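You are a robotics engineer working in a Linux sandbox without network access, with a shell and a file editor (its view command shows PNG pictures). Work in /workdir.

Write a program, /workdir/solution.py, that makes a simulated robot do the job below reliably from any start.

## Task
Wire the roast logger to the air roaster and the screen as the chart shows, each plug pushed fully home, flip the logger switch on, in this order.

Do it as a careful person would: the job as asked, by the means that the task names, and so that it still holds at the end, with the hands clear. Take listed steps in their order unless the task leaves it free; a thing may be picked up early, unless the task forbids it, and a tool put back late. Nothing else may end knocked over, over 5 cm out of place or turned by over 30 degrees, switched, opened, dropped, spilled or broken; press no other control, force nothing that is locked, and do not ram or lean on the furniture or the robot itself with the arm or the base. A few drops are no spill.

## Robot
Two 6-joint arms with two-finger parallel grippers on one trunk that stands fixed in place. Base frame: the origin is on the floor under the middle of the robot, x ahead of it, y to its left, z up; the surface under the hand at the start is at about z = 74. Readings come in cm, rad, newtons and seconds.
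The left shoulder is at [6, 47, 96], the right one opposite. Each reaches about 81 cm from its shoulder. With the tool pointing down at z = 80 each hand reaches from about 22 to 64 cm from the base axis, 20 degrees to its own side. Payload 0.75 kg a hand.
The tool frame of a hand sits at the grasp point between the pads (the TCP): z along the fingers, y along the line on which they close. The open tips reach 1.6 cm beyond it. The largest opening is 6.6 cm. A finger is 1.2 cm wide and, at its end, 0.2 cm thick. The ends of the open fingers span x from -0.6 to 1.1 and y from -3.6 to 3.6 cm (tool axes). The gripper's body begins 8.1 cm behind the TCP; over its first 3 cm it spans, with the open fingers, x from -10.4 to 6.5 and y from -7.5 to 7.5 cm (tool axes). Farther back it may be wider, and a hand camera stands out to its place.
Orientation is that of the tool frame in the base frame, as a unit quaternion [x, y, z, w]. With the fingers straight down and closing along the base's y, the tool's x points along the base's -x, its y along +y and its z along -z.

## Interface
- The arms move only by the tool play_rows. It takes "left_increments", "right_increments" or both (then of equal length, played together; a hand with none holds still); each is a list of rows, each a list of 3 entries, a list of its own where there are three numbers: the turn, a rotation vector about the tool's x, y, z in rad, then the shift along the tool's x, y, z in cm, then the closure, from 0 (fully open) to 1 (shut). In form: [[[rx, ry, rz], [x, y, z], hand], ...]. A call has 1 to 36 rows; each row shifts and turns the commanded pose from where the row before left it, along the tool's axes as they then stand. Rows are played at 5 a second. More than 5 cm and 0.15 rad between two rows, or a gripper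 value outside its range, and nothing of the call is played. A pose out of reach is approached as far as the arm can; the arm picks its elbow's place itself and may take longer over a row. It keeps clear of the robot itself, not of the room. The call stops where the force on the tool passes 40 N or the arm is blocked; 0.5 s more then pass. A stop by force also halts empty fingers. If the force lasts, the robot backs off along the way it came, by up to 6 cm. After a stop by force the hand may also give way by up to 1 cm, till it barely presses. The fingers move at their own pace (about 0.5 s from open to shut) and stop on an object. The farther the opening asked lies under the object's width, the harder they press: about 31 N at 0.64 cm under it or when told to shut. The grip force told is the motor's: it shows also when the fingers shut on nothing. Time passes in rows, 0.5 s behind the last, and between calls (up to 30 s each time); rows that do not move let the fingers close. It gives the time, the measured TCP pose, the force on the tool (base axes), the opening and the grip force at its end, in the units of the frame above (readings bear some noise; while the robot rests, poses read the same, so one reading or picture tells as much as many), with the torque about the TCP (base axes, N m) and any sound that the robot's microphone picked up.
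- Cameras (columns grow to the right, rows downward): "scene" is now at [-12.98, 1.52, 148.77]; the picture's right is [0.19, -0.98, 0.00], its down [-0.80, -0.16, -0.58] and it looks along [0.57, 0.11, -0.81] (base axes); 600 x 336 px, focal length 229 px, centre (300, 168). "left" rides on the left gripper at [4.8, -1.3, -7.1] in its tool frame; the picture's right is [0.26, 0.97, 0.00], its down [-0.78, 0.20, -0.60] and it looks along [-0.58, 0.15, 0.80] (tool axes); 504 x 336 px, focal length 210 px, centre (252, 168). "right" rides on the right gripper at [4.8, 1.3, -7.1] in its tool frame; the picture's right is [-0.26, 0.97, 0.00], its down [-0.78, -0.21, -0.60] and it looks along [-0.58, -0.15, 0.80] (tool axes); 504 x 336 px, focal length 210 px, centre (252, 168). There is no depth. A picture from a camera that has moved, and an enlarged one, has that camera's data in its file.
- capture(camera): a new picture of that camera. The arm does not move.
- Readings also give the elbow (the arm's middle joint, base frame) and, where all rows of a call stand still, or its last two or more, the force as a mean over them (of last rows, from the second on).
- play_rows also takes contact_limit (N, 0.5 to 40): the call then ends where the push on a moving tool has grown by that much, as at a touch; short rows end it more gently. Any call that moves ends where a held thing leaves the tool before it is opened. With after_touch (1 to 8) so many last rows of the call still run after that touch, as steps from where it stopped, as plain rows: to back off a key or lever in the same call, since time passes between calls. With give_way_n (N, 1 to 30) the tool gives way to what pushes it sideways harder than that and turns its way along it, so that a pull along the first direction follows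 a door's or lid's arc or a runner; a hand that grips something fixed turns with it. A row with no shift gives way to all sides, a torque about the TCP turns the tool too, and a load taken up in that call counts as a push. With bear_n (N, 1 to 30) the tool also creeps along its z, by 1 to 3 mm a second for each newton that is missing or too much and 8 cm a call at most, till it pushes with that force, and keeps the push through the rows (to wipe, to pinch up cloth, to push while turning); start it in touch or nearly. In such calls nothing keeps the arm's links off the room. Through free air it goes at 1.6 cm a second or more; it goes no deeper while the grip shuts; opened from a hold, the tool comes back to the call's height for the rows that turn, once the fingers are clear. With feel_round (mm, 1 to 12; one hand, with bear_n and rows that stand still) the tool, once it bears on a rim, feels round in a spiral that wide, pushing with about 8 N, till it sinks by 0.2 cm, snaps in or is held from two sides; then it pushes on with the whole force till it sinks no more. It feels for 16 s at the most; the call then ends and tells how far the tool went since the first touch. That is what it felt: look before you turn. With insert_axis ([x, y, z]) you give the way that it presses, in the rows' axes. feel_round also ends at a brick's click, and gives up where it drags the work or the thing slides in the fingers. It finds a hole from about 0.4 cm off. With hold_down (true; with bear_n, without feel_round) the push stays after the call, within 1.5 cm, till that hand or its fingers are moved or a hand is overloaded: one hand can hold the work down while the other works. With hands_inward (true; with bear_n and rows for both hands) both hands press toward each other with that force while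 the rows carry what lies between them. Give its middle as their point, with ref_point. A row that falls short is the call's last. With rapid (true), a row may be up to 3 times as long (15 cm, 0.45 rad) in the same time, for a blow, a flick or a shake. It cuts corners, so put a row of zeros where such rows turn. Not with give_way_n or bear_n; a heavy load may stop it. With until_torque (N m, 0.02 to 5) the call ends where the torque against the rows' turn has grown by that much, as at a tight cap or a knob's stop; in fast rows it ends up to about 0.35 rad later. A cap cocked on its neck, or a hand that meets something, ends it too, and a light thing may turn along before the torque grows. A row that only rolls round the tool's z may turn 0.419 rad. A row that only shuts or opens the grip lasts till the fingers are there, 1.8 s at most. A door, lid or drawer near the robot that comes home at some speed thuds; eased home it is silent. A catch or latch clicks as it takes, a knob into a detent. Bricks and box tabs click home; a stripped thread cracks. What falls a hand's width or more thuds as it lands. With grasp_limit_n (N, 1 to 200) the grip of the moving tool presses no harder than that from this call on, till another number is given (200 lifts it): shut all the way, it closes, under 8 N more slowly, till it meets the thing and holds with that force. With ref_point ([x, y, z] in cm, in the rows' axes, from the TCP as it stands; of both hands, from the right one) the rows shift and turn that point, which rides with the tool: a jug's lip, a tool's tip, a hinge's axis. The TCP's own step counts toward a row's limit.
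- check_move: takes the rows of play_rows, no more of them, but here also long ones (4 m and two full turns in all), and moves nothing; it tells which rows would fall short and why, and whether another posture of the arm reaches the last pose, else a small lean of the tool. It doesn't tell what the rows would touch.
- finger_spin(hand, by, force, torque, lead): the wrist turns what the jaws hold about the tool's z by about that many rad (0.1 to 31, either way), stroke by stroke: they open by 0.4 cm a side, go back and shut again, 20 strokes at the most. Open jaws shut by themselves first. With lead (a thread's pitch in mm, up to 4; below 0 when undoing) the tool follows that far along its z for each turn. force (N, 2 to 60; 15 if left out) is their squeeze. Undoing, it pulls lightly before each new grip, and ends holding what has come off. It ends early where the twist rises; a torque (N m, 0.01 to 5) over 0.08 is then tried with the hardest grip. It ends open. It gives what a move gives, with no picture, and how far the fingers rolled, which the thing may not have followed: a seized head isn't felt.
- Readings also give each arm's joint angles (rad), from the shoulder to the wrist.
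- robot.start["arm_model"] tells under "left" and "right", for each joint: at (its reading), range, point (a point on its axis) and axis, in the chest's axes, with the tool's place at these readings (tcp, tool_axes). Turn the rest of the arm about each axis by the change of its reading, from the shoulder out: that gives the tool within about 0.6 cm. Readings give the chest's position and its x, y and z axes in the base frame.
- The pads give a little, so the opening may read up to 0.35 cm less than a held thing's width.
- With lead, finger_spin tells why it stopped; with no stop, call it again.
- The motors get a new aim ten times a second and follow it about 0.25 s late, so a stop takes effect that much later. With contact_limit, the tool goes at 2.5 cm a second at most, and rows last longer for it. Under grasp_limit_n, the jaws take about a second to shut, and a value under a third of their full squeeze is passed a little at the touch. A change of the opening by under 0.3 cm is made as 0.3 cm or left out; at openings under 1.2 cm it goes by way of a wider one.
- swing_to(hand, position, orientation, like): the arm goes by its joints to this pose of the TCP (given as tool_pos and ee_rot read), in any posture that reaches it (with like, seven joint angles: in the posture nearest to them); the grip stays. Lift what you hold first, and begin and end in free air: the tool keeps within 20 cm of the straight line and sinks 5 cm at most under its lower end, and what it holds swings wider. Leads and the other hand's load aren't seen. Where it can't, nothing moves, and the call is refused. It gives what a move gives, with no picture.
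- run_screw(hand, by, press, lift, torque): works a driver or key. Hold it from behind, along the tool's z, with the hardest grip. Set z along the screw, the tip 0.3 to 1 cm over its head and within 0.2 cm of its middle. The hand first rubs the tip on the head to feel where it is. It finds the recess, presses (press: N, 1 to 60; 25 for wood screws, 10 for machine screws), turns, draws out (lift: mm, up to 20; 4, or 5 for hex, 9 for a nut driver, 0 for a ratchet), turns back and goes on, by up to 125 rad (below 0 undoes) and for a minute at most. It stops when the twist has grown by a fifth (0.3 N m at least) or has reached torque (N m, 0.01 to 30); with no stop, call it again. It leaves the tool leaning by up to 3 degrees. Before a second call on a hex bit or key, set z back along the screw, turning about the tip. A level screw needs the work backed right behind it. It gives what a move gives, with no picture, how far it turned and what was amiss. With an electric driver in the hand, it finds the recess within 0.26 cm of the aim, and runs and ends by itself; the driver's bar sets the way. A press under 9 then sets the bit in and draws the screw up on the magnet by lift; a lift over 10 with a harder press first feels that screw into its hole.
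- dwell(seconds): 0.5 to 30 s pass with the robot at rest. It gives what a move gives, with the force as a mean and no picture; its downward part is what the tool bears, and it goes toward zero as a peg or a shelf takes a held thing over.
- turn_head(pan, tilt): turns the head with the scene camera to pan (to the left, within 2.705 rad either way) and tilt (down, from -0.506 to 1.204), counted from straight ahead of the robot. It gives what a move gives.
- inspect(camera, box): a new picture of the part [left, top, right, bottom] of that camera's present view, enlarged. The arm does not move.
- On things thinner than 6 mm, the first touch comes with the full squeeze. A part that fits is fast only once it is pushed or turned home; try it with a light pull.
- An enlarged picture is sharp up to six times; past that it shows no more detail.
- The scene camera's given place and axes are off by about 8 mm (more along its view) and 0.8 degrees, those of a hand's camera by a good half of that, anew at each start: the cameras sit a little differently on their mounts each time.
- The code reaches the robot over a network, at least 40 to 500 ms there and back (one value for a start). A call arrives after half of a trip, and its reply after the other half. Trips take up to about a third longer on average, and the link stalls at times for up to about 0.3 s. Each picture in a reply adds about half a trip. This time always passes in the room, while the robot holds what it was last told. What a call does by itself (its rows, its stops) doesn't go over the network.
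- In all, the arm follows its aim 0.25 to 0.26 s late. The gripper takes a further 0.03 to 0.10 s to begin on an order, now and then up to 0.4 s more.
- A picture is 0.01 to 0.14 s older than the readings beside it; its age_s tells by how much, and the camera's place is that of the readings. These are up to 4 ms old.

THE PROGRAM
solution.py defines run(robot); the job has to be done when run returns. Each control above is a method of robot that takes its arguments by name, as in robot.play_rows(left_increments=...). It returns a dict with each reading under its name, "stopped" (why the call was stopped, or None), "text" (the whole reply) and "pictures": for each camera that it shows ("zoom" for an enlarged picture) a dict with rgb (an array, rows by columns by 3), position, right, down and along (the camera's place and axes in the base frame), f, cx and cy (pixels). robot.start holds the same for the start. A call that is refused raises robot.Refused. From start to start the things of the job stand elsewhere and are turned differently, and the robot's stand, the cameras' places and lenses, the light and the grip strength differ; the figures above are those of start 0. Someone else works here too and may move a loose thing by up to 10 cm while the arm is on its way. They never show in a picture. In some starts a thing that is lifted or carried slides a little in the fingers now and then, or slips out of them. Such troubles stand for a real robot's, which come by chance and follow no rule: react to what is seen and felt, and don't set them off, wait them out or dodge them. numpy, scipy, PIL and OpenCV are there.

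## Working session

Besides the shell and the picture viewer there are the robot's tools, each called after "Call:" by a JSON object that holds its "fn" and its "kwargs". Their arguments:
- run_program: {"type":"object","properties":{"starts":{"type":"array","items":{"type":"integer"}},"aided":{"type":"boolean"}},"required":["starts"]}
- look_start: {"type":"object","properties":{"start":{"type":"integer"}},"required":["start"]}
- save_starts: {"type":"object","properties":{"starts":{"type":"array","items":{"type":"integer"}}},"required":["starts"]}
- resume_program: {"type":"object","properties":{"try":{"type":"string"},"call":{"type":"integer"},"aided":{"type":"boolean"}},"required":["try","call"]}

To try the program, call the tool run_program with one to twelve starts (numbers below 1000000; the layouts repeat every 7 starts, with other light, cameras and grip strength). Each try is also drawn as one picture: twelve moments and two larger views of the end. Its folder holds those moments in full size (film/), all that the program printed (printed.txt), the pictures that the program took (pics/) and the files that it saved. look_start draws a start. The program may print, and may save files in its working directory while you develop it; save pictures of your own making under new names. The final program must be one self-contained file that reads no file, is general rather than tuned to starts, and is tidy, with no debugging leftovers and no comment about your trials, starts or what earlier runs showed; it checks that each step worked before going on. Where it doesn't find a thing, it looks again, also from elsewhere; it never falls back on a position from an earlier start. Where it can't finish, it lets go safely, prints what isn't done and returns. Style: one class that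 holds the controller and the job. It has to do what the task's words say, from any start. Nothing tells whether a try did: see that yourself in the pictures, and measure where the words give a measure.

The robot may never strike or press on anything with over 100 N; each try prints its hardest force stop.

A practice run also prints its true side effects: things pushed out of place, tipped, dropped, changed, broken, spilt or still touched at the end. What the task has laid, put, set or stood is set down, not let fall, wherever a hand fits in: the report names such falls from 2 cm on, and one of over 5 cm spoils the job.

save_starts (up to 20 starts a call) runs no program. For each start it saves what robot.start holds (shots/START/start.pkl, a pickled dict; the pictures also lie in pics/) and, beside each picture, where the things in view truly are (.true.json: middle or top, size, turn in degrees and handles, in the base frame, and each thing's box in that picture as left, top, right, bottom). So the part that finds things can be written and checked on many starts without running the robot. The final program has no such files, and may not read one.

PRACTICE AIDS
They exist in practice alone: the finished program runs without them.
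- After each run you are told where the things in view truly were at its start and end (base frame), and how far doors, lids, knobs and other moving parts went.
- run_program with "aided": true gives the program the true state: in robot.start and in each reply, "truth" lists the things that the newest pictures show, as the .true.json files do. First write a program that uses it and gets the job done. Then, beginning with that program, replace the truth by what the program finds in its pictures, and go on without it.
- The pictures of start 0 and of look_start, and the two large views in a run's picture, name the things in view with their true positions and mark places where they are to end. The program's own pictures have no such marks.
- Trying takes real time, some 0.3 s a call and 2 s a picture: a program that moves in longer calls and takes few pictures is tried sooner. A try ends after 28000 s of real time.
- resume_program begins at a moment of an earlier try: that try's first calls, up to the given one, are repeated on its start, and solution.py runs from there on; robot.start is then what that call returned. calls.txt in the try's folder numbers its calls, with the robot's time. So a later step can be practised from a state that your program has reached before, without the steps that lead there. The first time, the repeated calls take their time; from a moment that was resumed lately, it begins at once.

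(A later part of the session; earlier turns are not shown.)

```bash
cd /workdir && cat src/h_job.py src/c_survey.py
```

```text
    # ------------------------------------------------------------------------------ the job

    def possible_moves(self, plugs, sockets):
        """Pair the loose plugs with empty sockets, the left one of a lead with its left one."""
        moves = []
        for colour in LEADS:
            empty = [socket for socket in sockets if socket.colour == colour]
            loose = [plug for plug in plugs if plug.colour == colour][:len(empty)]
            costs = [[(plug.pose[1, 3] - self.socket_pose(socket)[1, 3]) ** 2 for socket in empty] for plug in loose]
            pairs = zip(*linear_sum_assignment(np.reshape(costs, (len(loose), len(empty)))))
            moves += [Record(plug=loose[i], socket=empty[j]) for i, j in pairs]
        return moves

    def best_move(self, moves):
        """The move to begin with, so that over all of them the fewest plugs get under hanging cords,
        are dragged along, or cross the other end of their lead, and no short lead is left half plugged."""
        def ends(colour, made):
            waiting = {id(move.socket): move.plug.pose for k, move in enumerate(moves) if k not in made}
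            return [waiting.get(id(socket), self.socket_pose(socket)) for socket in self.sockets if socket.colour == colour]

        def loose(colour, made):
            return sum(move.plug.colour == colour and k not in made for k, move in enumerate(moves))

        @cache
        def cord(colour, made):
            return cord_between(*ends(colour, made), PLUGS[LEADS[colour]].cord)

        def hindrance(k, made):
            plug, total = moves[k].plug, 0.0
            for colour in {move.plug.colour for move in moves}:
                points = cord(colour, frozenset(i for i in made if moves[i].plug.colour == colour))
                if colour == plug.colour:
                    points = max(np.split(points, 2), key=lambda half: np.linalg.norm(half - plug.pose[:2, 3], axis=1).min())
                elif loose(colour, made) == 1:
                    total += 0.5 if LEADS[colour] == "jack" else 0.05
                total += np.exp(-(np.linalg.norm(points - middle_of(plug)[:2], axis=1).min() / 3.5) ** 2)
            if loose(plug.colour, made | {k}):
                first, second = (end[:2, 3] for end in ends(plug.colour, made | {k}))
                pair = [self.socket_pose(socket)[1, 3] for socket in self.sockets if socket.colour == plug.colour]
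                crossed = (first[1] - second[1]) * (pair[0] - pair[1]) < 0
                total += 2 * crossed + 0.3 * (np.linalg.norm(first - second) > 0.72 * shape_of(plug).cord)
            return total

        @cache
        def rest(made):
            return min((hindrance(k, made) + rest(made | {k}) for k in range(len(moves)) if k not in made), default=0)

        costs = [hindrance(k, frozenset()) + rest(frozenset([k])) + 0.05 * move.socket.tries ** 2 - 3 * move.socket.passed
                 for k, move in enumerate(moves)]
        return moves[int(np.argmin(costs))]

    def make_move(self, plug, socket):
        """Put a plug in its socket; if it is out of reach or hard to grip, lay it where that is easier."""
        way = self.direct_way(plug, socket)
        clearance, stubborn = (0.5, 0.3, 0.7)[socket.tries % 3], socket.fumbles % 4 >= 2
        self.note("move", colour=plug.colour, p=plug.pose[:3, 3], yaw=yaw_of(plug.pose), to=self.socket_pose(socket)[1, 3], hand=way.hand, ease=way.ease, lean=np.arcsin(way.grip[0, 2]), roll=turn_of(way.roll)[0])
        was_passed, socket.passed = socket.passed, False
        socket.fumbles += 1
        if way.ease > 0.015 and not stubborn:
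            self.take(plug, way, clearance)
            socket.way, socket.fumbles = way, 0
            self.plug_in(socket)
        else:
            self.pass_on(plug, socket, clearance, stubborn and socket.tries % 2 == 1)
            socket.passed, socket.fumbles = True, 0
            socket.tries += was_passed

    def let_go_safely(self):
        """Put down what is held, and take both hands out of the way."""
        for hand in HANDS:
            try:
                if self.held and self.held.hand == hand:
                    if self.tool(hand)[0, 3] > self.row_of_fronts - 7:
                        self.back_off()
                    self.lay_down(self.held.rest)
            except Trouble as trouble:
                print(trouble)
            if hand not in self.parked:
                self.let_go(hand)
                self.park(hand)

    def next_step(self, due):
        """Do one step toward filling these sockets; whatever fails counts as a try of its socket."""
        socket = next((socket for socket in due if socket.ajar), None)
        try:
            if socket:
                return self.push_again(socket)
            colours = {socket.colour for socket in due}
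            plugs = [plug for plug in self.survey_plugs(colours) if not any(alike(plug, other) for other in self.doubted)]
            moves = (self.possible_moves(distinct(plugs + self.seen_close), due)
                     or self.possible_moves(self.search_plugs(colours), due))
            if not moves:
                raise Trouble(f"no loose {' or '.join(colours)} plug was found")
            move = self.best_move(moves)
            socket = move.socket
            self.make_move(move.plug, socket)
        except Trouble as trouble:
            print(trouble)
            self.note("trouble", what=str(trouble))
            for failed in [socket] if socket else due:
                failed.tries += 1 if socket else 3
            self.let_go_safely()
            self.inspect_sockets()

    def set_aside(self):
        """Lay the screen's lead beside the others if it lies among them, or they would drag it under their cords."""
        side = np.sign(np.mean([self.socket_pose(socket)[1, 3] for socket in self.sockets if socket.kind == "net"]))
        for _ in range(4):
            plugs = sorted(self.survey_plugs(LEADS), key=lambda plug: -side * plug.pose[1, 3])
            last = [plug for plug in plugs if LEADS[plug.colour] == "net"]
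            edge = max((side * middle_of(plug)[1] for plug in plugs if LEADS[plug.colour] != "net"), default=np.inf)
            if len(last) != 2 or not side * middle_of(last[1])[1] < edge + 2 < 30:
                return
            plug, least = (last[0], edge + 13) if side * middle_of(last[0])[1] < edge + 11 else (last[1], edge + 5)
            try:
                spots = [spot for spot in self.free_spots(plug, side * least, FORWARD) if 0 <= side * spot[1, 3] - least < 4]
                self.shift(plug, spots, np.any)
            except Trouble as trouble:
                print(trouble)
                self.note("trouble", what=str(trouble))
                self.let_go_safely()

    def wire(self):
        """Plug in the leads to the roaster, then the one to the screen, till all are seen to be in."""
        while True:
            empty = [socket for socket in self.sockets if not socket.done]
            due = [socket for socket in empty if socket.kind != "net"] or empty
            due = [socket for socket in due if socket.tries < 10]
            if not due:
                return
            self.next_step(due)
            if all(socket.done for socket in due):
                plugged = [socket for socket in self.sockets if socket.done]
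                self.inspect_sockets()
                for socket in plugged:
                    socket.tries += not socket.done

    def do_job(self):
        try:
            self.survey()
            self.set_aside()
            self.wire()
            if all(socket.done for socket in self.sockets):
                self.switch_on()
        except (Trouble, self.robot.Refused) as trouble:
            print(trouble)
            self.let_go_safely()
        for colour in LEADS:
            if sum(socket.done for socket in self.sockets if socket.colour == colour) < 2:
                print(f"Not done: the {colour} lead is not plugged in at both ends.")
        print("All leads are in and the logger is on." if self.switched_on else "Not done: the logger is not on.")

    # ------------------------------------------------------------------------------ the devices

    def find_device_edges(self, view):
        """The lines along which large things meet the table on the robot's side."""
        near, left, scale = 24.0, 52.0, 4
        plan = straighten(view, view.rgb, (near, left, self.table), (0, -1, 0), (1, 0, 0), (2 * left, 46), scale)
        _, saturation, value = hsv(plan)
        wood = np.median(saturation[:20 * scale]), np.median(value[:20 * scale])
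        edges = []
        for dark, mask in ((False, (saturation < 0.7 * wood[0]) & (value > 0.7 * wood[1])),
                           (True, value < 0.5 * wood[1])):
            for blob in blobs(opened(~opened(~mask, 1.2 * scale).astype(bool), 3 * scale), 50 * scale ** 2):
                columns = np.nonzero(blob.mask.any(axis=0))[0]
                rows = blob.mask[:, columns].argmax(axis=0)
                on_line = max((np.abs(rows - slope * columns - offset) < 0.5 * scale
                               for slope in np.arange(-0.4, 0.41, 0.04)
                               for offset in np.percentile(rows - slope * columns, [10])), key=np.sum)
                if on_line.sum() < 7 * scale or not 0 < np.median(rows[on_line]) < 40 * scale:
                    continue
                slope, offset = np.polyfit(columns[on_line], rows[on_line], 1)
                first, last = columns[np.abs(rows - slope * columns - offset) < 2.5 * scale][[0, -1]]
                middle = (first + last) / 2
                position = near + (slope * middle + offset) / scale, left - middle / scale, self.table + SOCKET_HEIGHT
                edges.append(Record(pose=level(position, np.arctan(slope)), width=(last - first) / scale, dark=dark))
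        return edges

    def read_front(self, edge):
        """Find the sockets on a front, as the best row of marks that keep their pitch; None if there are none."""
        view = self.look("scene", place(edge.pose, (0, 0, 1.5)), 6)
        scale, half, top, kinds = 20, edge.width / 2 + 3, 3.0, list(HOLES)
        image = front_picture(view, whiteness(view.rgb), edge.pose, half, top, (2 * half, 9), scale)
        scores = np.array([similarity(image, blur(socket_template(HOLES[kind], edge.dark, (3.2, 1.8), scale), 1.0))
                           for kind in kinds])
        scores[:, cv2.morphologyEx(image, cv2.MORPH_GRADIENT, disc(scale))[18:-17, 32:-31] < 30] = 0
        best, marks = scores.max(axis=0), []
        for row, column in np.argwhere((best > 0.55) & (best == ndimage.maximum_filter(best, (scale, 3 * scale)))):
            kind = scores[:, row, column].argmax()
            u, v, score = peak(np.pad(scores[kind], 1)[row:row + 3, column:column + 3])
            marks.append(Record(kind=kinds[kind], y=half - 1.6 - (column + u - 1) / scale,
                                z=top - 0.9 - (row + v - 1) / scale, score=score))
        rows = [[mark] for mark in marks]
        for row in rows:
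            for mark in sorted(marks, key=lambda mark: -mark.y):
                if abs(row[-1].y - mark.y - SOCKET_PITCH) < 0.5 and abs(row[-1].z - mark.z) < 0.6:
                    row.append(mark)
        if not rows:
            return None
        row = max(rows, key=lambda row: sum(mark.score - 0.5 for mark in row))
        pixels = project(view, place(edge.pose, [(0, mark.y, mark.z) for mark in row]))
        points = np.array([on_plane(view, pixel, level((0, 0, self.table + SOCKET_HEIGHT))) for pixel in pixels])
        yaw = np.arctan2(*(points[0] - points[-1])[:2] * (-1, 1)) if len(row) > 1 else yaw_of(edge.pose)
        front = Record(view=view, dark=edge.dark, kinds=[mark.kind for mark in row], pixels=pixels,
                       lefts=SOCKET_PITCH * ((len(row) - 1) / 2 - np.arange(len(row))), pose=level(points.mean(axis=0), yaw))
        front.foot = self.trace_foot(view, front.pose, edge.width)
        return front

    @staticmethod
    def trace_foot(view, front, width):
        """Two pixels, left and right, on the line where a front meets the wood."""
        line = [(0, y, -SOCKET_HEIGHT) for y in np.linspace(0.33, -0.33, 25) * width]
        warmth = view.rgb[..., 0].astype(np.float32) - view.rgb[..., 2]
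        pixels, _ = find_edges(warmth, project(view, place(front, line)), np.tile([0.0, 1.0], (25, 1)), 14, 0)
        slope, offset = theilslopes(pixels[:, 1], pixels[:, 0], method="joint")[:2]
        return np.array([(u, slope * u + offset) for u in pixels[[0, -1], 0]])

    def fit_scene_camera(self, fronts, free_fronts):
        """Correct the head camera by the sockets it sees; free fronts are moved to suit it instead."""
        head = fronts[0].view.given

        def error(x):
            return head @ pose(x[:3], x[3:6]) @ inverse(head)

        def placed(x, k):
            return level(np.r_[x[6 + 3 * k:8 + 3 * k], self.table + SOCKET_HEIGHT], x[8 + 3 * k])

        def residual(x):
            misses = [np.diff(x[8::3]) / 0.005]
            for k, front in enumerate(fronts):
                front.view.camera = error(x) @ front.view.given
                sockets = project(front.view, place(placed(x, k), np.outer(front.lefts, (0, 1, 0))))
                left, right = (place(inverse(placed(x, k)), on_plane(front.view, pixel, level((0, 0, self.table))))
                               for pixel in front.foot)
                misses += [(sockets - front.pixels).ravel() / 0.25, [(left[0] - right[0]) / 0.07]]
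            return np.concatenate(misses)

        mean = np.r_[np.zeros(6), np.ravel([np.r_[front.pose[:2, 3], yaw_of(front.pose)] for front in fronts])]
        spread = np.r_[0.8, 0.8, 1.3, [0.014] * 3, ([10, 10, 0.5] if free_fronts else [0.1, 0.1, 0.005]) * len(fronts)]
        x, _ = fuse(mean, np.diag(spread ** 2), residual)
        self.scene_error = error(x)
        for k, front in enumerate(fronts):
            front.view.camera = self.scene_error @ front.view.given
            if free_fronts:
                front.pose = placed(x, k)

    def learn_front(self, front):
        """Make the sockets of a front, and the marks by which a hand camera will know it."""
        front.marks, grey = [], whiteness(front.view.rgb)
        for kind, left, pixel in zip(front.kinds, front.lefts, front.pixels):
            for offset, radius in HOLES[kind]:
                size = (1.0, 1.0) if radius else (1.9, 1.6)
                template = blur(socket_template([(0, radius)], front.dark, size, FRONT_SCALE), 1.0)
                front.marks.append(Record(y=left + offset, z=0.0, template=template, label=False))
            upright = front.pose @ pose(turn=(0, np.pi / 2, 0))
            here = level(on_plane(front.view, pixel, upright), yaw_of(front.pose))
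            label = front_picture(front.view, grey, here, 2.6, LABEL_RISE + 0.8, (5.2, 1.6))
            ink = np.clip((label - np.median(label)) * (1 if front.dark else -1), 0, None)
< truncated lines 259-305 >
... - hue + 90) % 180 - 90) < (7 if hue < 40 else 25)) & (value > 70)
            for blob in blobs(tint & (saturation > (0.4 if hue < 40 else 0.2)), 30):
                left, _, width, height = blob.box
                if width > max(20, 2.5 * height) and paper[blob.mask].mean() > 0.3:
                    rows, columns = np.nonzero(blob.mask)
                    line = np.polyfit(columns, rows, 1)
                    ends = np.array([[u, np.polyval(line, u)] for u in (left, left + width - 1)])
                    found.append((colour, ends))
        for _, ends in found:
            length = np.linalg.norm(ends[1] - ends[0])
            lines = {colour: other for colour, other in found
                     if (np.abs(other - ends) < (0.3 * length, 1.5 * length)).all()}
            if len(lines) == len(HUES):
                return lines
        return {}

    def read_chart_rows(self, view):
        """The two words that the chart joins by each lead; empty if it cannot be read."""
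        lines = self.find_chart_lines(view.rgb)
        if not lines:
            return {}
        order = sorted(lines, key=lambda colour: lines[colour][:, 1].mean())
        heights = np.array([lines[colour][:, 1].mean() for colour in order])
        steps = np.r_[0, np.cumsum(np.round(np.diff(heights) / np.diff(heights).min()))]
        corners = np.array([[(u, 150 + 70 * step) for u in (220, 470)] for step in steps], np.float32)
        warp, _ = cv2.findHomography(np.concatenate([lines[colour] for colour in order]), corners.reshape(-1, 2))
        sheet = cv2.warpPerspective(view.rgb.max(axis=2), warp, (690, 560), flags=cv2.INTER_CUBIC)
        ink = np.clip(cv2.dilate(blur(sheet, 2), disc(41)) - sheet, 0, None)
        rows = {colour: int(150 + 70 * step) for colour, step in zip(order, steps)}
        free = [150 + 70 * step for step in range(-1, 5) if step not in steps]
        rows["black"] = max(free, key=lambda row: np.percentile(ink[row - 5:row + 6, 250:440].max(axis=0), 10))
        bold = cv2.morphologyEx(ink, cv2.MORPH_OPEN, np.ones((4, 4))) > 0.4 * np.percentile(ink, 99)
        ink = ink * cv2.dilate(bold.astype(np.uint8), disc(7))
        return {colour: [word_shape(ink[row - 8:row + 24, left:left + 172]) for left in (35, 483)]
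                for colour, row in rows.items()}

    def read_chart(self):
        """Give each socket the colour of the lead that the chart shows in it."""
        depth = np.mean([front.pose[0, 3] for front in self.fronts]) + 25
        for left, zoom in ((0, 2.2), (35, 2.2), (-35, 2.2), (0, 3.5), (20, 3.5), (-20, 3.5)):
            view = self.look("scene", (depth, left, self.table + 18), zoom)
            lines = self.find_chart_lines(view.rgb)
            if not lines:
                continue
            ends = np.concatenate(list(lines.values()))
            middle = on_plane(view, (ends.min(axis=0) + ends.max(axis=0)) / 2, pose((depth, 0, 0), (0, np.pi / 2, 0)))
            rows = self.read_chart_rows(self.look("scene", middle, min(6, zoom * 145 / np.ptp(ends[:, 0]))))
            words = [(colour, word) for colour, pair in rows.items() for word in pair]
            if not words:
                continue
            likeness = np.array([[word_likeness(word, socket.word) if socket.kind == LEADS[colour] else -9
                                  for socket in self.sockets] for colour, word in words])
            picked = linear_sum_assignment(-likeness)
            self.note("chart", likeness=likeness, words=words)
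            if likeness[picked].min() > 0.4:
                for i, j in zip(*picked):
                    self.sockets[j].colour = words[i][0]
                return
        raise Trouble("the chart could not be read")

    # ------------------------------------------------------------------------------ calibration

    def calibrate_mount(self, hand):
        """Learn how the camera sits on the hand from the outline of the open fingers."""
        views = []
        for y in (30, 22):
            self.travel(hand, pointing((33, y * SIDE[hand], self.table + 16)))
            views.append(self.look(hand, place(self.tool(hand), (0, 0, 0.6)), 1.7))
        view = views[-1]
        bright = np.max([straighten(other, other.rgb.max(axis=2), *self.pixel_plane(view, other))
                         for other in views], axis=0).astype(np.float32)
        outlines = [finger_outline(side, view.opening) for side in (-1, 1)]
        active = 12 * HANDS.index(hand) + np.arange(6, 12)

        def seen(belief, outline):
            return project(view, outline, self.camera_in_tool(hand, belief))

        light = np.clip((bright - 65) / 25, -1, 1)
        reach, tips = int(view.f / 6), []
        for outline in outlines:
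            corners = seen(self.belief, outline)
            drawing = np.ones(bright.shape, np.float32)
            cv2.fillPoly(drawing, [np.round(corners).astype(np.int32)], -1)
            u, v = np.round(corners[2]).astype(int)
            template = drawing[v - 20:v + 50, u - 35:u + 35]
            area = np.pad(light, reach)[v - 20:v + 50 + 2 * reach, u - 35:u + 35 + 2 * reach]
            tips.append(corners[2] + peak(similarity(area, template))[:2] - reach)
        belief, _ = fuse(self.belief, self.doubt,
                         lambda x: (seen(x, [outline[2] for outline in outlines]) - tips).ravel(), active)

        def samples(belief):
            points, normals = [], []
            for side, outline in zip((-1, 1), outlines):
                corners = seen(belief, outline)
                for k, count in ((0, 12), (1, 5), (3, 10)):
                    along = corners[k + 1] - corners[k]
                    points += [corners[k] + t * along for t in np.linspace(0.15, 0.85, count)]
                    normals += [side * np.array([along[1], -along[0]]) / np.linalg.norm(along)] * count
            return np.array(points), np.array(normals)

        for reach in (10, 6, 3, 2):
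            points, normals = samples(belief)
            edges, found = find_edges(bright, points, normals, reach, 4)

            def residual(x):
                return ((samples(x)[0] - edges) * normals).sum(axis=1)[found] / 0.8

            belief, doubt = fuse(self.belief, self.doubt, residual, active)
        self.note("mount", hand=hand, good=(np.abs(residual(belief)) < 1).sum(), errors=self.errors(hand, belief))
        if (np.abs(residual(belief)) < 1).sum() < 0.7 * len(points):
            return False
        self.belief, self.doubt = belief, doubt
        return True

    @staticmethod
    def pixel_plane(view, other):
        """Arguments by which straighten() lays another enlargement by the same camera over a view."""
        corner = place(other.camera, np.append(-0.5 - view.centre, view.f))
        return corner, other.camera[:3, 0], other.camera[:3, 1], view.rgb.shape[1::-1], 1

    def mark_points(self, front, marks, belief):
        rise = belief[front.first + 3]
        return np.array([(0, mark.y, mark.z + rise * mark.label) for mark in marks])

    def search_front(self, view, front, wide):
        """Where the front seems to be in a hand camera's picture, found from all its marks together."""
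        scale, start = (8, self.front_pose(front)) if wide else (20, self.front_pose(front))
        reach = 5.5 if wide else 1.0
        half = front.lefts[0] + 3
        sign = 1 if front.dark else -1

        def ink(image):
            size = disc(0.8 * scale)
            raised = cv2.morphologyEx(sign * image, cv2.MORPH_TOPHAT, size)
            return blur(raised, 0.15 * scale if wide else 0.08 * scale)

        template = ink(front_picture(front.view, whiteness(front.view.rgb), front.pose, half, 3.1, (2 * half, 4.2), scale))
        grey = blur(whiteness(view.rgb), max(0.5, 0.4 * view.f / 18 / scale))
        free = 1 - cv2.dilate(view.hidden, disc(9)).astype(np.float32)
        free[[0, -1]] = free[:, [0, -1]] = 0
        pivot = on_plane(view, np.array(view.rgb.shape[1::-1]) / 2, start @ pose(turn=(0, np.pi / 2, 0)))
        ray = (pivot - view.camera[:3, 3]) / np.linalg.norm(pivot - view.camera[:3, 3])
        guesses = product(np.arange(-6, 6.1, 1.0), np.radians([-6, -3, 0, 3, 6]), np.radians([-5, 0, 5]))
        best = (-np.inf, start)
        for depth, roll, yaw in guesses if wide else [(0, 0, 0)]:
            guess = pose(pivot + depth * ray, (roll, 0, yaw)) @ pose(-pivot) @ start
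            window = guess, half + reach, 3.1 + reach, (2 * (half + reach), 4.2 + 2 * reach), scale
            shown = front_picture(view, free, *window)
            seen = ink(front_picture(view, grey, *window)) * shown
            match = cv2.matchTemplate(seen, template, cv2.TM_CCORR)
            power = (cv2.matchTemplate(seen ** 2, np.ones_like(template), cv2.TM_CCORR) + 10 * scale ** 2)
            share = cv2.matchTemplate(shown, template ** 2, cv2.TM_CCORR) + 0.15 * (template ** 2).sum()
            u, v, score = peak(match / np.sqrt(power * share))
            if score > best[0]:
                best = score, guess @ pose((0, reach - u / scale, reach - v / scale))
        return best[1]

    def match_marks(self, view, front, guess, reach):
        """The marks that are found near where a guess of the front's pose puts them, and their pixels."""
        distance = np.linalg.norm(view.camera[:3, 3] - guess[:3, 3])
        grey = blur(whiteness(view.rgb), max(0.4, 0.3 * view.f / min(distance, 16) / FRONT_SCALE))
        limit = np.array(view.rgb.shape[1::-1]) - 1
        margin = int(reach * FRONT_SCALE)
        marks, pixels = [], []
        for mark in front.marks:
            height, width = np.array(mark.template.shape) / FRONT_SCALE
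            rim = [(0, mark.y + a * width * 0.4, mark.z + b * height * 0.4) for a in (-1, 0, 1) for b in (-1, 0, 1)]
            rim = np.round(project(view, place(guess, rim))).astype(int)
            if (rim < 0).any() or (rim > limit).any() or view.hidden[rim[:, 1], rim[:, 0]].any():
                continue
            edge = margin / FRONT_SCALE
            area = front_picture(view, grey, guess, mark.y + width / 2 + edge, mark.z + height / 2 + edge,
                                 (width + 2 * edge, height + 2 * edge))
            u, v, score = peak(similarity(area, mark.template))
            if score > 0.6:
                marks.append(mark)
                pixels.append(project(view, place(guess, (0, mark.y + edge - u / FRONT_SCALE,
                                                          mark.z + edge - v / FRONT_SCALE))))
        return marks, np.array(pixels)

    def register(self, view, front, wide=False, learn=True, least=3):
        """Set a hand camera's true pose by the marks on a front, and learn from it; tell if it worked."""
        known = len(self.belief)
        play = np.array([0.0008, 0.0008, 0.0008, 0.002, 0.002, 0.002]) * (1 if learn else 4)
        mean, cov = np.r_[self.belief, np.zeros(6)], np.pad(self.doubt, (0, 6))
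        cov[known:, known:] = np.diag(play ** 2)
        active = np.r_[12 * HANDS.index(view.name) + np.arange(12), 24, front.first + np.arange(4), known + np.arange(6)]
        start, guess = view.camera, self.search_front(view, front, wide)
        for reach in (0.45, 0.3, 0.15) if wide else (0.25, 0.12):
            marks, pixels = self.match_marks(view, front, guess, reach)
            if len(marks) < least:
                view.camera = start
                return False
            distance = np.linalg.norm(place(guess, self.mark_points(front, marks, mean)) - view.camera[:3, 3], axis=1)
            spread = np.array([0.03 if mark.label else 0.012 for mark in marks]) * view.f / distance

            def residual(x):
                points = place(self.front_pose(front, x), self.mark_points(front, marks, x))
                seen = project(view, points, self.true_camera(view, x, x[known:]))
                return ((seen - pixels) / spread[:, None]).ravel()

            x, after = fuse(mean, cov, residual, active)
            view.camera = self.true_camera(view, x, x[known:])
            guess = self.front_pose(front, x)
        good = (np.abs(residual(x)).reshape(-1, 2).max(axis=1) < 2.5).sum()
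        surprise = (x - mean) @ np.linalg.solve(cov, x - mean)
        self.note("register", view=view, pixels=pixels, good=good, surprise=surprise, play=x[known:] / play)
        if good < max(least, 0.7 * len(marks)) or surprise > 45:
            view.camera = start
            return False
        if learn:
            self.belief, self.doubt = x[:known], after[:known, :known]
        else:
            view.camera = self.front_pose(front) @ inverse(guess) @ view.camera
        return True

    def calibrate_arm(self, hand):
        """Learn an arm's joint errors and the places of the fronts from views of the sockets."""
        if not (self.calibrate_mount(hand) or self.calibrate_mount(hand)):
            raise Trouble(f"the {hand} camera does not show the fingers")
        near = [socket for socket in self.sockets
                if self.ease(hand, self.socket_pose(socket) @ pointing((-4, 0, 1), 0, LEAN)) > 0]
        rich = max(self.fronts, key=lambda front: sum(socket.front is front for socket in near))
        middle = np.mean([socket.left for socket in near if socket.front is rich])
        for back, left in ((13, 0), (11, 3), (15, -3), (10, 0)):
            spot = self.front_pose(rich) @ pose((0, middle + left, 0))
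            self.travel(hand, spot @ pointing((-back, 0, 6), 0, LEAN))
            if self.register(self.look(hand, place(spot, (0, 0, 1)), 1.6), rich, wide=True, least=7):
                break
        else:
            raise Trouble(f"the {hand} camera does not show the sockets")
        stances = [((-7, 0, 7), 0.0, 0.2), ((-8, 2, 2.5), -0.3, 0.5), ((-8, -2, 3.5), 0.3, 0.42)]
        for front in sorted(self.fronts, key=lambda front: front is not rich):
            lefts = [socket.left for socket in near if socket.front is front]
            seen = 0
            for k, left in enumerate(np.linspace(lefts[0], lefts[-1], 3) if lefts else []):
                spot = self.front_pose(front) @ pose((0, left, 0))
                for position, yaw, lean in stances[k:] + stances[:k]:
                    if self.ease(hand, spot @ pointing(position, yaw, lean)) > 0:
                        break
                self.travel(hand, spot @ pointing(position, yaw, lean))
                view = self.look(hand, place(spot, (0, 0, 1)), 2.2)
                seen += self.register(view, front) or self.register(view, front, wide=True)
            if lefts and not seen:
                raise Trouble(f"the {hand} camera does not show all the sockets")
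        self.park(hand)

    def survey(self):
        for hand in HANDS:
            self.park(hand)
        self.find_devices()
        self.read_chart()
        for hand in HANDS:
            self.calibrate_arm(hand)
        for front in self.fronts:
            front.pose = self.front_pose(front)
        self.fit_scene_camera(self.fronts, False)
```

```bash
cd /workdir && sed -n 336,418p src/a_head.py; echo ------; sed -n 105,156p src/c_survey.py
```

```text
    for signs in product((-1, 0, 1), repeat=3):
        if signs.count(0) == 1:
            along, centre = np.eye(3)[signs.index(0)], middle + inner * signs
            for normal in grazing(eye, centre, along, ROUNDING, gloss):
                if (normal * signs >= 0).all():
                    half = inner @ along
                    samples += [(centre + t * along + ROUNDING * normal, along, normal, (0, 0, 0))
                                for t in np.linspace(-half, half, int(12 * half))]
    for t in np.linspace(0.15, 0.85, 5):
        along, centre = np.eye(3)[0], np.array([-shape.body[0] - t * SLEEVE.length, 0, 0])
        radius = SLEEVE.wide + t * (SLEEVE.narrow - SLEEVE.wide)
        samples += [(centre + radius * normal, along, normal, (1, 1, 1)) for normal in grazing(eye, centre, along, radius, 0)]
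    points, along, normals, sleeve = np.array(samples).transpose(1, 0, 2)
    return points, along, normals, sleeve[:, 0] > 0


def cover(view, colour, plug):
    """How well a plug's outline encloses the pixels of its colour: 1 if they fill it and none spill over."""
    shape = PLUGS[LEADS[colour]]
    body, _, cord = plug_parts(shape)
    zones = np.zeros_like(view.hidden)
    for zone, part in enumerate((box_corners(-shape.body[0] - 0.3, np.add(shape.body, 0.6)), body, cord), 1):
        paint_hull(zones, project(view, place(plug, part)), zone)
    zones[view.hidden > 0] = 0
    around, within = (view.masks[colour][zones == zone] for zone in (1, 2))
    return within.sum() / (within.size + 1) - around.sum() / (around.size + 1)


def cord_over(view, plug, first):
    """The angle between a plug and another cord that runs over its top, from x = first on; None if there is none."""
    _, width, height = shape_of(plug).body
    top, own = areas = np.zeros((2, *view.hidden.shape), np.uint8)
    parts = box_corners(first, (0.6 - first, width - 0.3, 0)) + (0, 0, height / 2), plug_parts(shape_of(plug))[2]
    for area, part in zip(areas, parts):
        paint_hull(area, project(view, place(plug.pose, part)))
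    detail = view.f / np.linalg.norm(view.camera[:3, 3] - middle_of(plug))
    body = np.zeros_like(top)
    paint_hull(body, project(view, place(plug.pose, plug_parts(shape_of(plug))[0])))
    body = cv2.erode(body, disc(0.4 * detail)) > (own | view.hidden)
    foreign = other_cords(view, plug.colour)
    if plug.colour != "black" and (body & top).any():
        tests = (view.rgb.max(axis=2), 0.45), (tint(view.rgb, plug.colour, True), 0.4 if HUES[plug.colour] < 40 else 0.1)
        dark, grey = (image < share * np.percentile(image[body & top > 0], 70) for image, share in tests)
        foreign |= opened(dark & grey, 0.25 * detail) & body > 0
    pixels = np.argwhere((foreign & top) > view.hidden)[:, ::-1]
    if len(pixels) < 0.2 * detail ** 2:
        return None
    along = np.diff(project(view, place(plug.pose, [(-3, 0, 0), (0, 0, 0)])), axis=0)[0]
    return np.arctan2(np.std(pixels @ (along[1], -along[0])), np.std(pixels @ along))


def shape_of(thing):
    return PLUGS[LEADS[thing.colour]]


def middle_of(plug):
    return place(plug.pose, (-shape_of(plug).body[0] / 2, 0, 0))


def apart(plug, other):
    return np.linalg.norm(middle_of(plug) - middle_of(other))


def alike(plug, other):
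    """Whether two sightings show one plug in one pose."""
    return plug.colour == other.colour and apart(plug, other) < 2 and plug.pose[:3, 0] @ other.pose[:3, 0] > 0.85


def grip_on(plug, lean, turn=0.0):
    """The tool's pose in the frame of a plug that it holds by the sides, its fingertips just off the table."""
    length, _, height = shape_of(plug).body
    return pointing((0.3 * np.cos(turn) - length / 2, 0, 0.35 - height / 2), turn, lean) @ inverse(pose(FINGERTIP))


def pinch_behind(plug, lean, turn):
    """The tool's pose in the frame of a plug whose cord it pinches just behind the sleeve."""
    length, _, height = shape_of(plug).body
    return pointing((-length - 2.1, 0, 0.15 - height / 2), turn, lean) @ inverse(pose(FINGERTIP))


def cord_between(first, second, length):
    """Points in plan along a slack cord and the plugs at its ends."""
    fronts, tails = (np.array([place(end, (x, 0, 0))[:2] for end in (first, second)]) for x in (0, -4.3))
------
            label = front_picture(front.view, grey, here, 2.6, LABEL_RISE + 0.8, (5.2, 1.6))
            ink = np.clip((label - np.median(label)) * (1 if front.dark else -1), 0, None)
            ink[:, :8] = ink[:, -8:] = 0
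            columns = np.nonzero(ink.max(axis=0) > 0.5 * ink.max())[0]
            cuts = np.linspace(columns[0], columns[-1], 1 + max(1, round(np.ptp(columns) / 50))).astype(int)
            for first, last in zip(cuts[:-1] - 6, cuts[1:] + 7):
                front.marks.append(Record(y=left + 2.6 - (first + last) / 2 / FRONT_SCALE, z=LABEL_RISE,
                                          template=label[:, first:last].copy(), label=True))
            self.sockets.append(Record(front=front, kind=kind, left=left, pixel=pixel, word=word_shape(ink),
                                       colour=None, way=None, done=False, ajar=None, passed=False, tries=0, fumbles=0))

    def find_devices(self):
        for pan, tilt in ((0, 0.78), (0.1, 0.7), (-0.1, 0.88)):
            self.now = self.robot.turn_head(pan=pan, tilt=tilt)
            fronts = [self.read_front(edge) for edge in self.find_device_edges(self.look("scene"))]
            fronts = [front for front in fronts if front]
            if sorted(kind for front in fronts for kind in front.kinds) == sorted(2 * list(LEADS.values())):
                break
        else:
            raise Trouble("the ten sockets were not found")
        self.fit_scene_camera(fronts, True)
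        self.fronts = fronts
        known = len(self.belief)
        shared = np.kron(np.ones((len(fronts),) * 2), np.diag([2.0, 1.5, 0.014, 0.02]) ** 2)
        self.doubt = np.pad(self.doubt, (0, 4 * len(fronts)))
        self.doubt[known:, known:] = shared + np.diag(np.tile([0.6, 0.4, 0.008, 0.02], len(fronts)) ** 2)
        for front in fronts:
            front.first = len(self.belief)
            self.belief = np.r_[self.belief, front.pose[:2, 3], yaw_of(front.pose), 0]
            self.learn_front(front)

    def front_pose(self, front, belief=None):
        belief = self.belief if belief is None else belief
        x, y, yaw = belief[front.first:front.first + 3]
        return level((x, y, belief[24] + SOCKET_HEIGHT), yaw)

    def socket_pose(self, socket):
        return self.front_pose(socket.front) @ pose((0, socket.left, 0))

    # ------------------------------------------------------------------------------ the chart

    @staticmethod
    def find_chart_lines(rgb):
        """Both ends of each coloured line on the chart, by colour; empty if they are not all seen."""
        _, saturation, value = hsv(rgb)
        paper = blur((saturation < 0.3) & (value > 130), 5)
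        found = []
        for colour, hue in HUES.items():
            tint = (np.abs((hsv(rgb)[0] - hue + 90) % 180 - 90) < (7 if hue < 40 else 25)) & (value > 70)
            for blob in blobs(tint & (saturation > (0.4 if hue < 40 else 0.2)), 30):
                left, _, width, height = blob.box
                if width > max(20, 2.5 * height) and paper[blob.mask].mean() > 0.3:
```

```bash
cd /workdir && cat src/d_plugs.py
```

```text
    # ------------------------------------------------------------------------------ the plugs

    def outline_edges(self, view, colour, tints, plug, reach, gloss):
        """Points of a plug's outline that are in sight, their normals in the picture, the edges found
        within reach of them and whether each was found."""
        shape = PLUGS[LEADS[colour]]
        eye = place(inverse(plug), view.camera[:3, 3])
        points, along, outward, sleeve = plug_outline(shape, eye, gloss)
        pixels, ahead, outside = (project(view, place(plug, points + step)) for step in (0, 0.05 * along, 0.05 * outward))
        normals = (ahead - pixels)[:, ::-1] * (1, -1)
        normals *= np.sign(((pixels - outside) * normals).sum(axis=1, keepdims=True))
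        normals /= np.linalg.norm(normals, axis=1, keepdims=True)
        body, _, cord = (project(view, place(plug, part)) for part in plug_parts(shape))
        covered = np.where(sleeve, covers(body, pixels), covers(cord, pixels))
        hidden = view.hidden | cv2.dilate(np.uint8(other_cords(view, colour)), disc(5))
        free = ~covered & (ndimage.map_coordinates(hidden, pixels.T[::-1], order=0, cval=1) == 0)
        edges, found = np.zeros_like(pixels), np.zeros(len(pixels), bool)
        for part, image in zip((~sleeve, sleeve), tints):
            edges[part], found[part] = find_edges(image, pixels[part], normals[part],
                                                  max(1.5, reach * view.f / np.linalg.norm(eye)), 0.03)
        return points[free], normals[free], centre_edges(view.rgb, edges, normals)[free], found[free]

    def fit_plug(self, view, colour, guess, spread, reaches, on_wood=True):
        """A plug's pose fitted to its outline, with the share of the outline that agrees.

        The spread tells how far the guess may be off, along and about the axes of the body's middle."""
        middle = pose((-PLUGS[LEADS[colour]].body[0] / 2, 0, 0))
        blurred = max(0.4, 0.015 * view.f / np.linalg.norm(guess[:3, 3] - view.camera[:3, 3]))
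        tints = [tint(view.rgb, shade, on_wood) for shade in (colour, "black")]

        def moved(x):
            return guess @ middle @ pose(x[:3], x[3:]) @ inverse(middle)

        def fit(gloss):
            x = np.zeros(6)
            for reach in reaches:
                points, normals, edges, found = self.outline_edges(view, colour, tints, moved(x), reach, gloss)
                if found.sum() < 6:
                    return Record(colour=colour, pose=guess, share=0.0)

                def residual(x):
                    misses = ((project(view, place(moved(x), points)) - edges) * normals).sum(axis=1)
                    return misses[found] / (blurred * max(1, reach / 0.15))

                x, _ = fuse(np.zeros(6), np.diag(np.square(spread) / 4), residual)
            return Record(colour=colour, pose=moved(x), share=(np.abs(residual(x)) < 2).sum() / max(len(points), 25))

        plug = max(map(fit, PLUGS[LEADS[colour]].gloss), key=lambda plug: plug.share)
        plug.merit = plug.share + cover(view, colour, plug.pose)
        return plug

    def fit_held_plug(self, view, colour, guess):
        """The pose of a plug between the fingers, where it may have slid or tipped."""
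        plug = self.fit_plug(view, colour, guess, (0.3, 0.15, 0.2, 0.04, 0.15, 0.06), (0.2, 0.1, 0.06), False)
        if plug.merit > 1.6 or colour == "black":
            return plug
        shifts = np.linspace(-0.9, 0.9, 7)
        guesses = [max((guess @ pose((x - 1.5, 0, z), (0, pitch, 0)) @ pose((1.5, 0, 0)) for x, z in product(shifts, shifts[1:-1])),
                       key=lambda other: cover(view, colour, other)) for pitch in np.linspace(-0.6, 0.6, 7)]
        other = max((self.fit_plug(view, colour, other, (0.4, 0.1, 0.3, 0.04, 0.2, 0.04), (0.25, 0.12, 0.06), False)
                     for other in guesses), key=lambda plug: plug.merit)
        return other if other.merit > plug.merit + 0.15 else plug

    def fit_loose_plug(self, view, colour, guess, reaches):
        """The pose of a plug on the table; cords may hold it tilted, on an edge or even in the air."""
        length, width, height = PLUGS[LEADS[colour]].body
        plug = self.fit_plug(view, colour, guess, (0.4, 0.4, 0.2, 0.03, 0.03, 0.2), reaches)
        middle = place(guess, (-length / 2, 0, 0))
        ray = view.camera[:3, 3] - middle
        tilts = [(0, 0.3, 0), (0.5, 0, 0), (-0.5, 0, 0), (0, -0.2, 0), (0.5, 0.25, 0), (-0.5, 0.25, 0)]
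        if view.name in HANDS:
            tilts += [(0, 0.1, 0.8), (0, 0.6, 0), (0, 0.2, 1.7), (0, 0.2, 2.8), (0.6, 0.2, 2.3)]
        for roll, pitch, lift in tilts:
            if plug.share > 0.9 and plug.merit > 1.5:
                break
            rise = lift + (length * np.sin(abs(pitch)) + width * np.sin(abs(roll)) + height * np.cos(roll)) / 2 - 0.1
            tilted = (level(middle + ray * (self.table + rise - middle[2]) / ray[2], yaw_of(guess))
                      @ pose(turn=(0, pitch, 0)) @ pose((length / 2, 0, 0), (roll, 0, 0)))
            spread = (0.4 + lift / 2, 0.4, 0.2 + lift / 2, 0.3, 0.15, 0.2)
            other = self.fit_plug(view, colour, tilted, spread, reaches)
            plug = other if other.merit > plug.merit + 0.1 else plug
        return plug

    def resting(self, plug):
        """The pose in which a loose plug is gripped: flat on the table, unless a cord plainly holds it up."""
        length, _, height = shape_of(plug).body
        x, y, z = middle_of(plug)
        rise, pitch = z - self.table - height / 2, -np.arcsin(plug.pose[2, 0])
        rise, pitch = (rise, np.clip(pitch, -0.2, 0.25)) if rise > 0.35 else (np.clip(rise, -0.1, 0.15), 0)
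        return (level((x, y, self.table + height / 2 + rise), yaw_of(plug.pose))
                @ pose(turn=(0, pitch, 0)) @ pose((length / 2, 0, 0)))

    def match_plug(self, view, colour, masks, spot):
        """The best poses near a spot, with scores, for a plug that lies flat, by masks of its colour and of black."""
        shape, scale, half, reach = PLUGS[LEADS[colour]], 8, 4.5, 1.25
        corner = spot - (half + reach, half + reach, 0)
        own, black = (straighten(view, mask, corner, (1, 0, 0), (0, 1, 0), [2 * (half + reach)] * 2, scale,
                                 cv2.BORDER_CONSTANT) for mask in masks)
        eye, matches = view.camera[:3, 3] - spot, []
        for yaw in np.radians(np.arange(0, 360, 10)):
            plug = level((0, 0, 0), yaw) @ pose((shape.body[0] / 2, 0, 0))
            body, sleeve, cord = areas = np.zeros((3, int(2 * half * scale), int(2 * half * scale)), np.uint8)
            for area, part in zip(areas, plug_parts(shape)):
                rays = place(plug, part) - eye
                paint_hull(area, ((eye - rays * eye[2] / rays[:, 2:])[:, :2] + half) * scale - 0.5)
            body = cv2.erode(body, disc(3))
            ring = cv2.dilate(body, disc(scale + 2)) > (cv2.dilate(body, disc(3)) | cord)
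            sleeve, body, cord = sleeve > body, body > sleeve, cord > cv2.dilate(body | sleeve, disc(5))
            wanted = body / body.sum() - ring / ring.sum() + 0.3 * cord / (cord.sum() + 1)
            u, v, score = peak(np.pad(
                cv2.matchTemplate(own, np.float32(wanted), cv2.TM_CCORR)
                + cv2.matchTemplate(black, np.float32(0.3 * sleeve / (sleeve.sum() + 1)), cv2.TM_CCORR), 1, "edge"))
            matches.append((score, shifted(plug, spot + ((u - 1) / scale - reach, (v - 1) / scale - reach, 0))))
        matches.sort(key=lambda match: -match[0])
        matches = [match for match in matches if place(match[1], (-5, 0, 0))[0] < self.row_of_fronts]
        best = matches[0]
        reverse = [match for match in matches if match[1][:3, 0] @ best[1][:3, 0] < -0.7]
        return [match for match in [best] + reverse[:1] if match[0] > max(0.55, best[0] - 0.15)]

    def find_plugs(self, view, colour, middle, size):
        """The plugs of a colour that lie on the table within a rectangle."""
        shape, scale = PLUGS[LEADS[colour]], 8
        corner = np.r_[np.asarray(middle[:2]) - np.array(size) / 2, self.table + shape.body[2] / 2]
        detail = view.f / np.linalg.norm(view.camera[:3, 3] - np.r_[middle[:2], self.table])
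        foreign = np.uint8(other_cords(view, colour))
        unknown = cv2.dilate(foreign, disc(3)) > cv2.dilate(opened(foreign, 1.1 * detail), disc(5))
        masks = [np.float32(view.masks[shade] * (view.hidden == 0)) for shade in (colour, "black")]
        masks = [np.where(unknown, blur(mask * ~unknown, 0.3 * detail) / (blur(~unknown, 0.3 * detail) + 0.02), mask)
                 for mask in masks]
        plan = straighten(view, masks[0], corner - (3, 3, 0), (1, 0, 0), (0, 1, 0), np.add(size, 6), scale)
        plan = blur(plan, 0.15 * scale) > 0.45
        if colour == "black":
            plan = plan > cv2.dilate(opened(plan, 3.2 * scale), disc(scale))
        plan = plan[3 * scale:-3 * scale, 3 * scale:-3 * scale]
        plan[:, max(0, int((self.row_of_fronts - 0.7 - corner[0]) * scale)):] = 0
        shown = straighten(view, np.ones_like(view.hidden), corner, (1, 0, 0), (0, 1, 0), size, scale, cv2.BORDER_CONSTANT)
        bulk, plugs = blur(opened(plan * shown, 0.9 * scale), 0.6 * scale), []
        for _ in range(12):
            row, column = np.unravel_index(bulk.argmax(), bulk.shape)
            if bulk[row, column] < 0.5:
                break
            cv2.circle(bulk, (int(column), int(row)), 2 * scale, 0, -1)
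            for score, guess in self.match_plug(view, colour, masks, corner + (column / scale, row / scale, 0)):
                plug = self.fit_loose_plug(view, colour, guess, (0.35, 0.2, 0.1))
                plug.score = score + plug.share
                plugs.append(plug)
        return distinct([plug for plug in plugs if plug.score > 1.3 and plug.merit > 0.9])

    @property
    def row_of_fronts(self):
        return min(self.belief[front.first] for front in self.fronts)

    def survey_plugs(self, colours):
        """The loose plugs of these colours, as the head camera shows them."""
        for hand in HANDS:
            self.park(hand)
        plugs = []
        for y in (34, 0, -34):
            view = self.look("scene", (self.row_of_fronts - 15, y, self.table), 3.5)
            self.note("survey", view=view)
            for colour in colours:
                plugs += self.find_plugs(view, colour, (self.row_of_fronts - 17, y), (34, 44))
        return distinct(plugs)

    def search_plugs(self, colours):
        """The loose plugs of these colours, as the hand cameras show them from above the table."""
        plugs = []
        for hand in HANDS:
            self.closure[hand] = 0.0
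            for back, out in ((12, 44), (12, 30), (12, 16), (12, 3), (24, 8), (24, 24), (24, 40)):
                spot = np.array([self.row_of_fronts - back, SIDE[hand] * out, self.table])
                above = pointing(spot + (0, 0, 13), 0, 0.3)
                if self.ease(hand, above) > 0:
                    self.travel(hand, above)
                    view = self.look(hand, spot, 1.4)
                    plugs += [plug for colour in colours for plug in self.find_plugs(view, colour, spot, (26, 22))]
            self.park(hand)
        return distinct(plugs)
```

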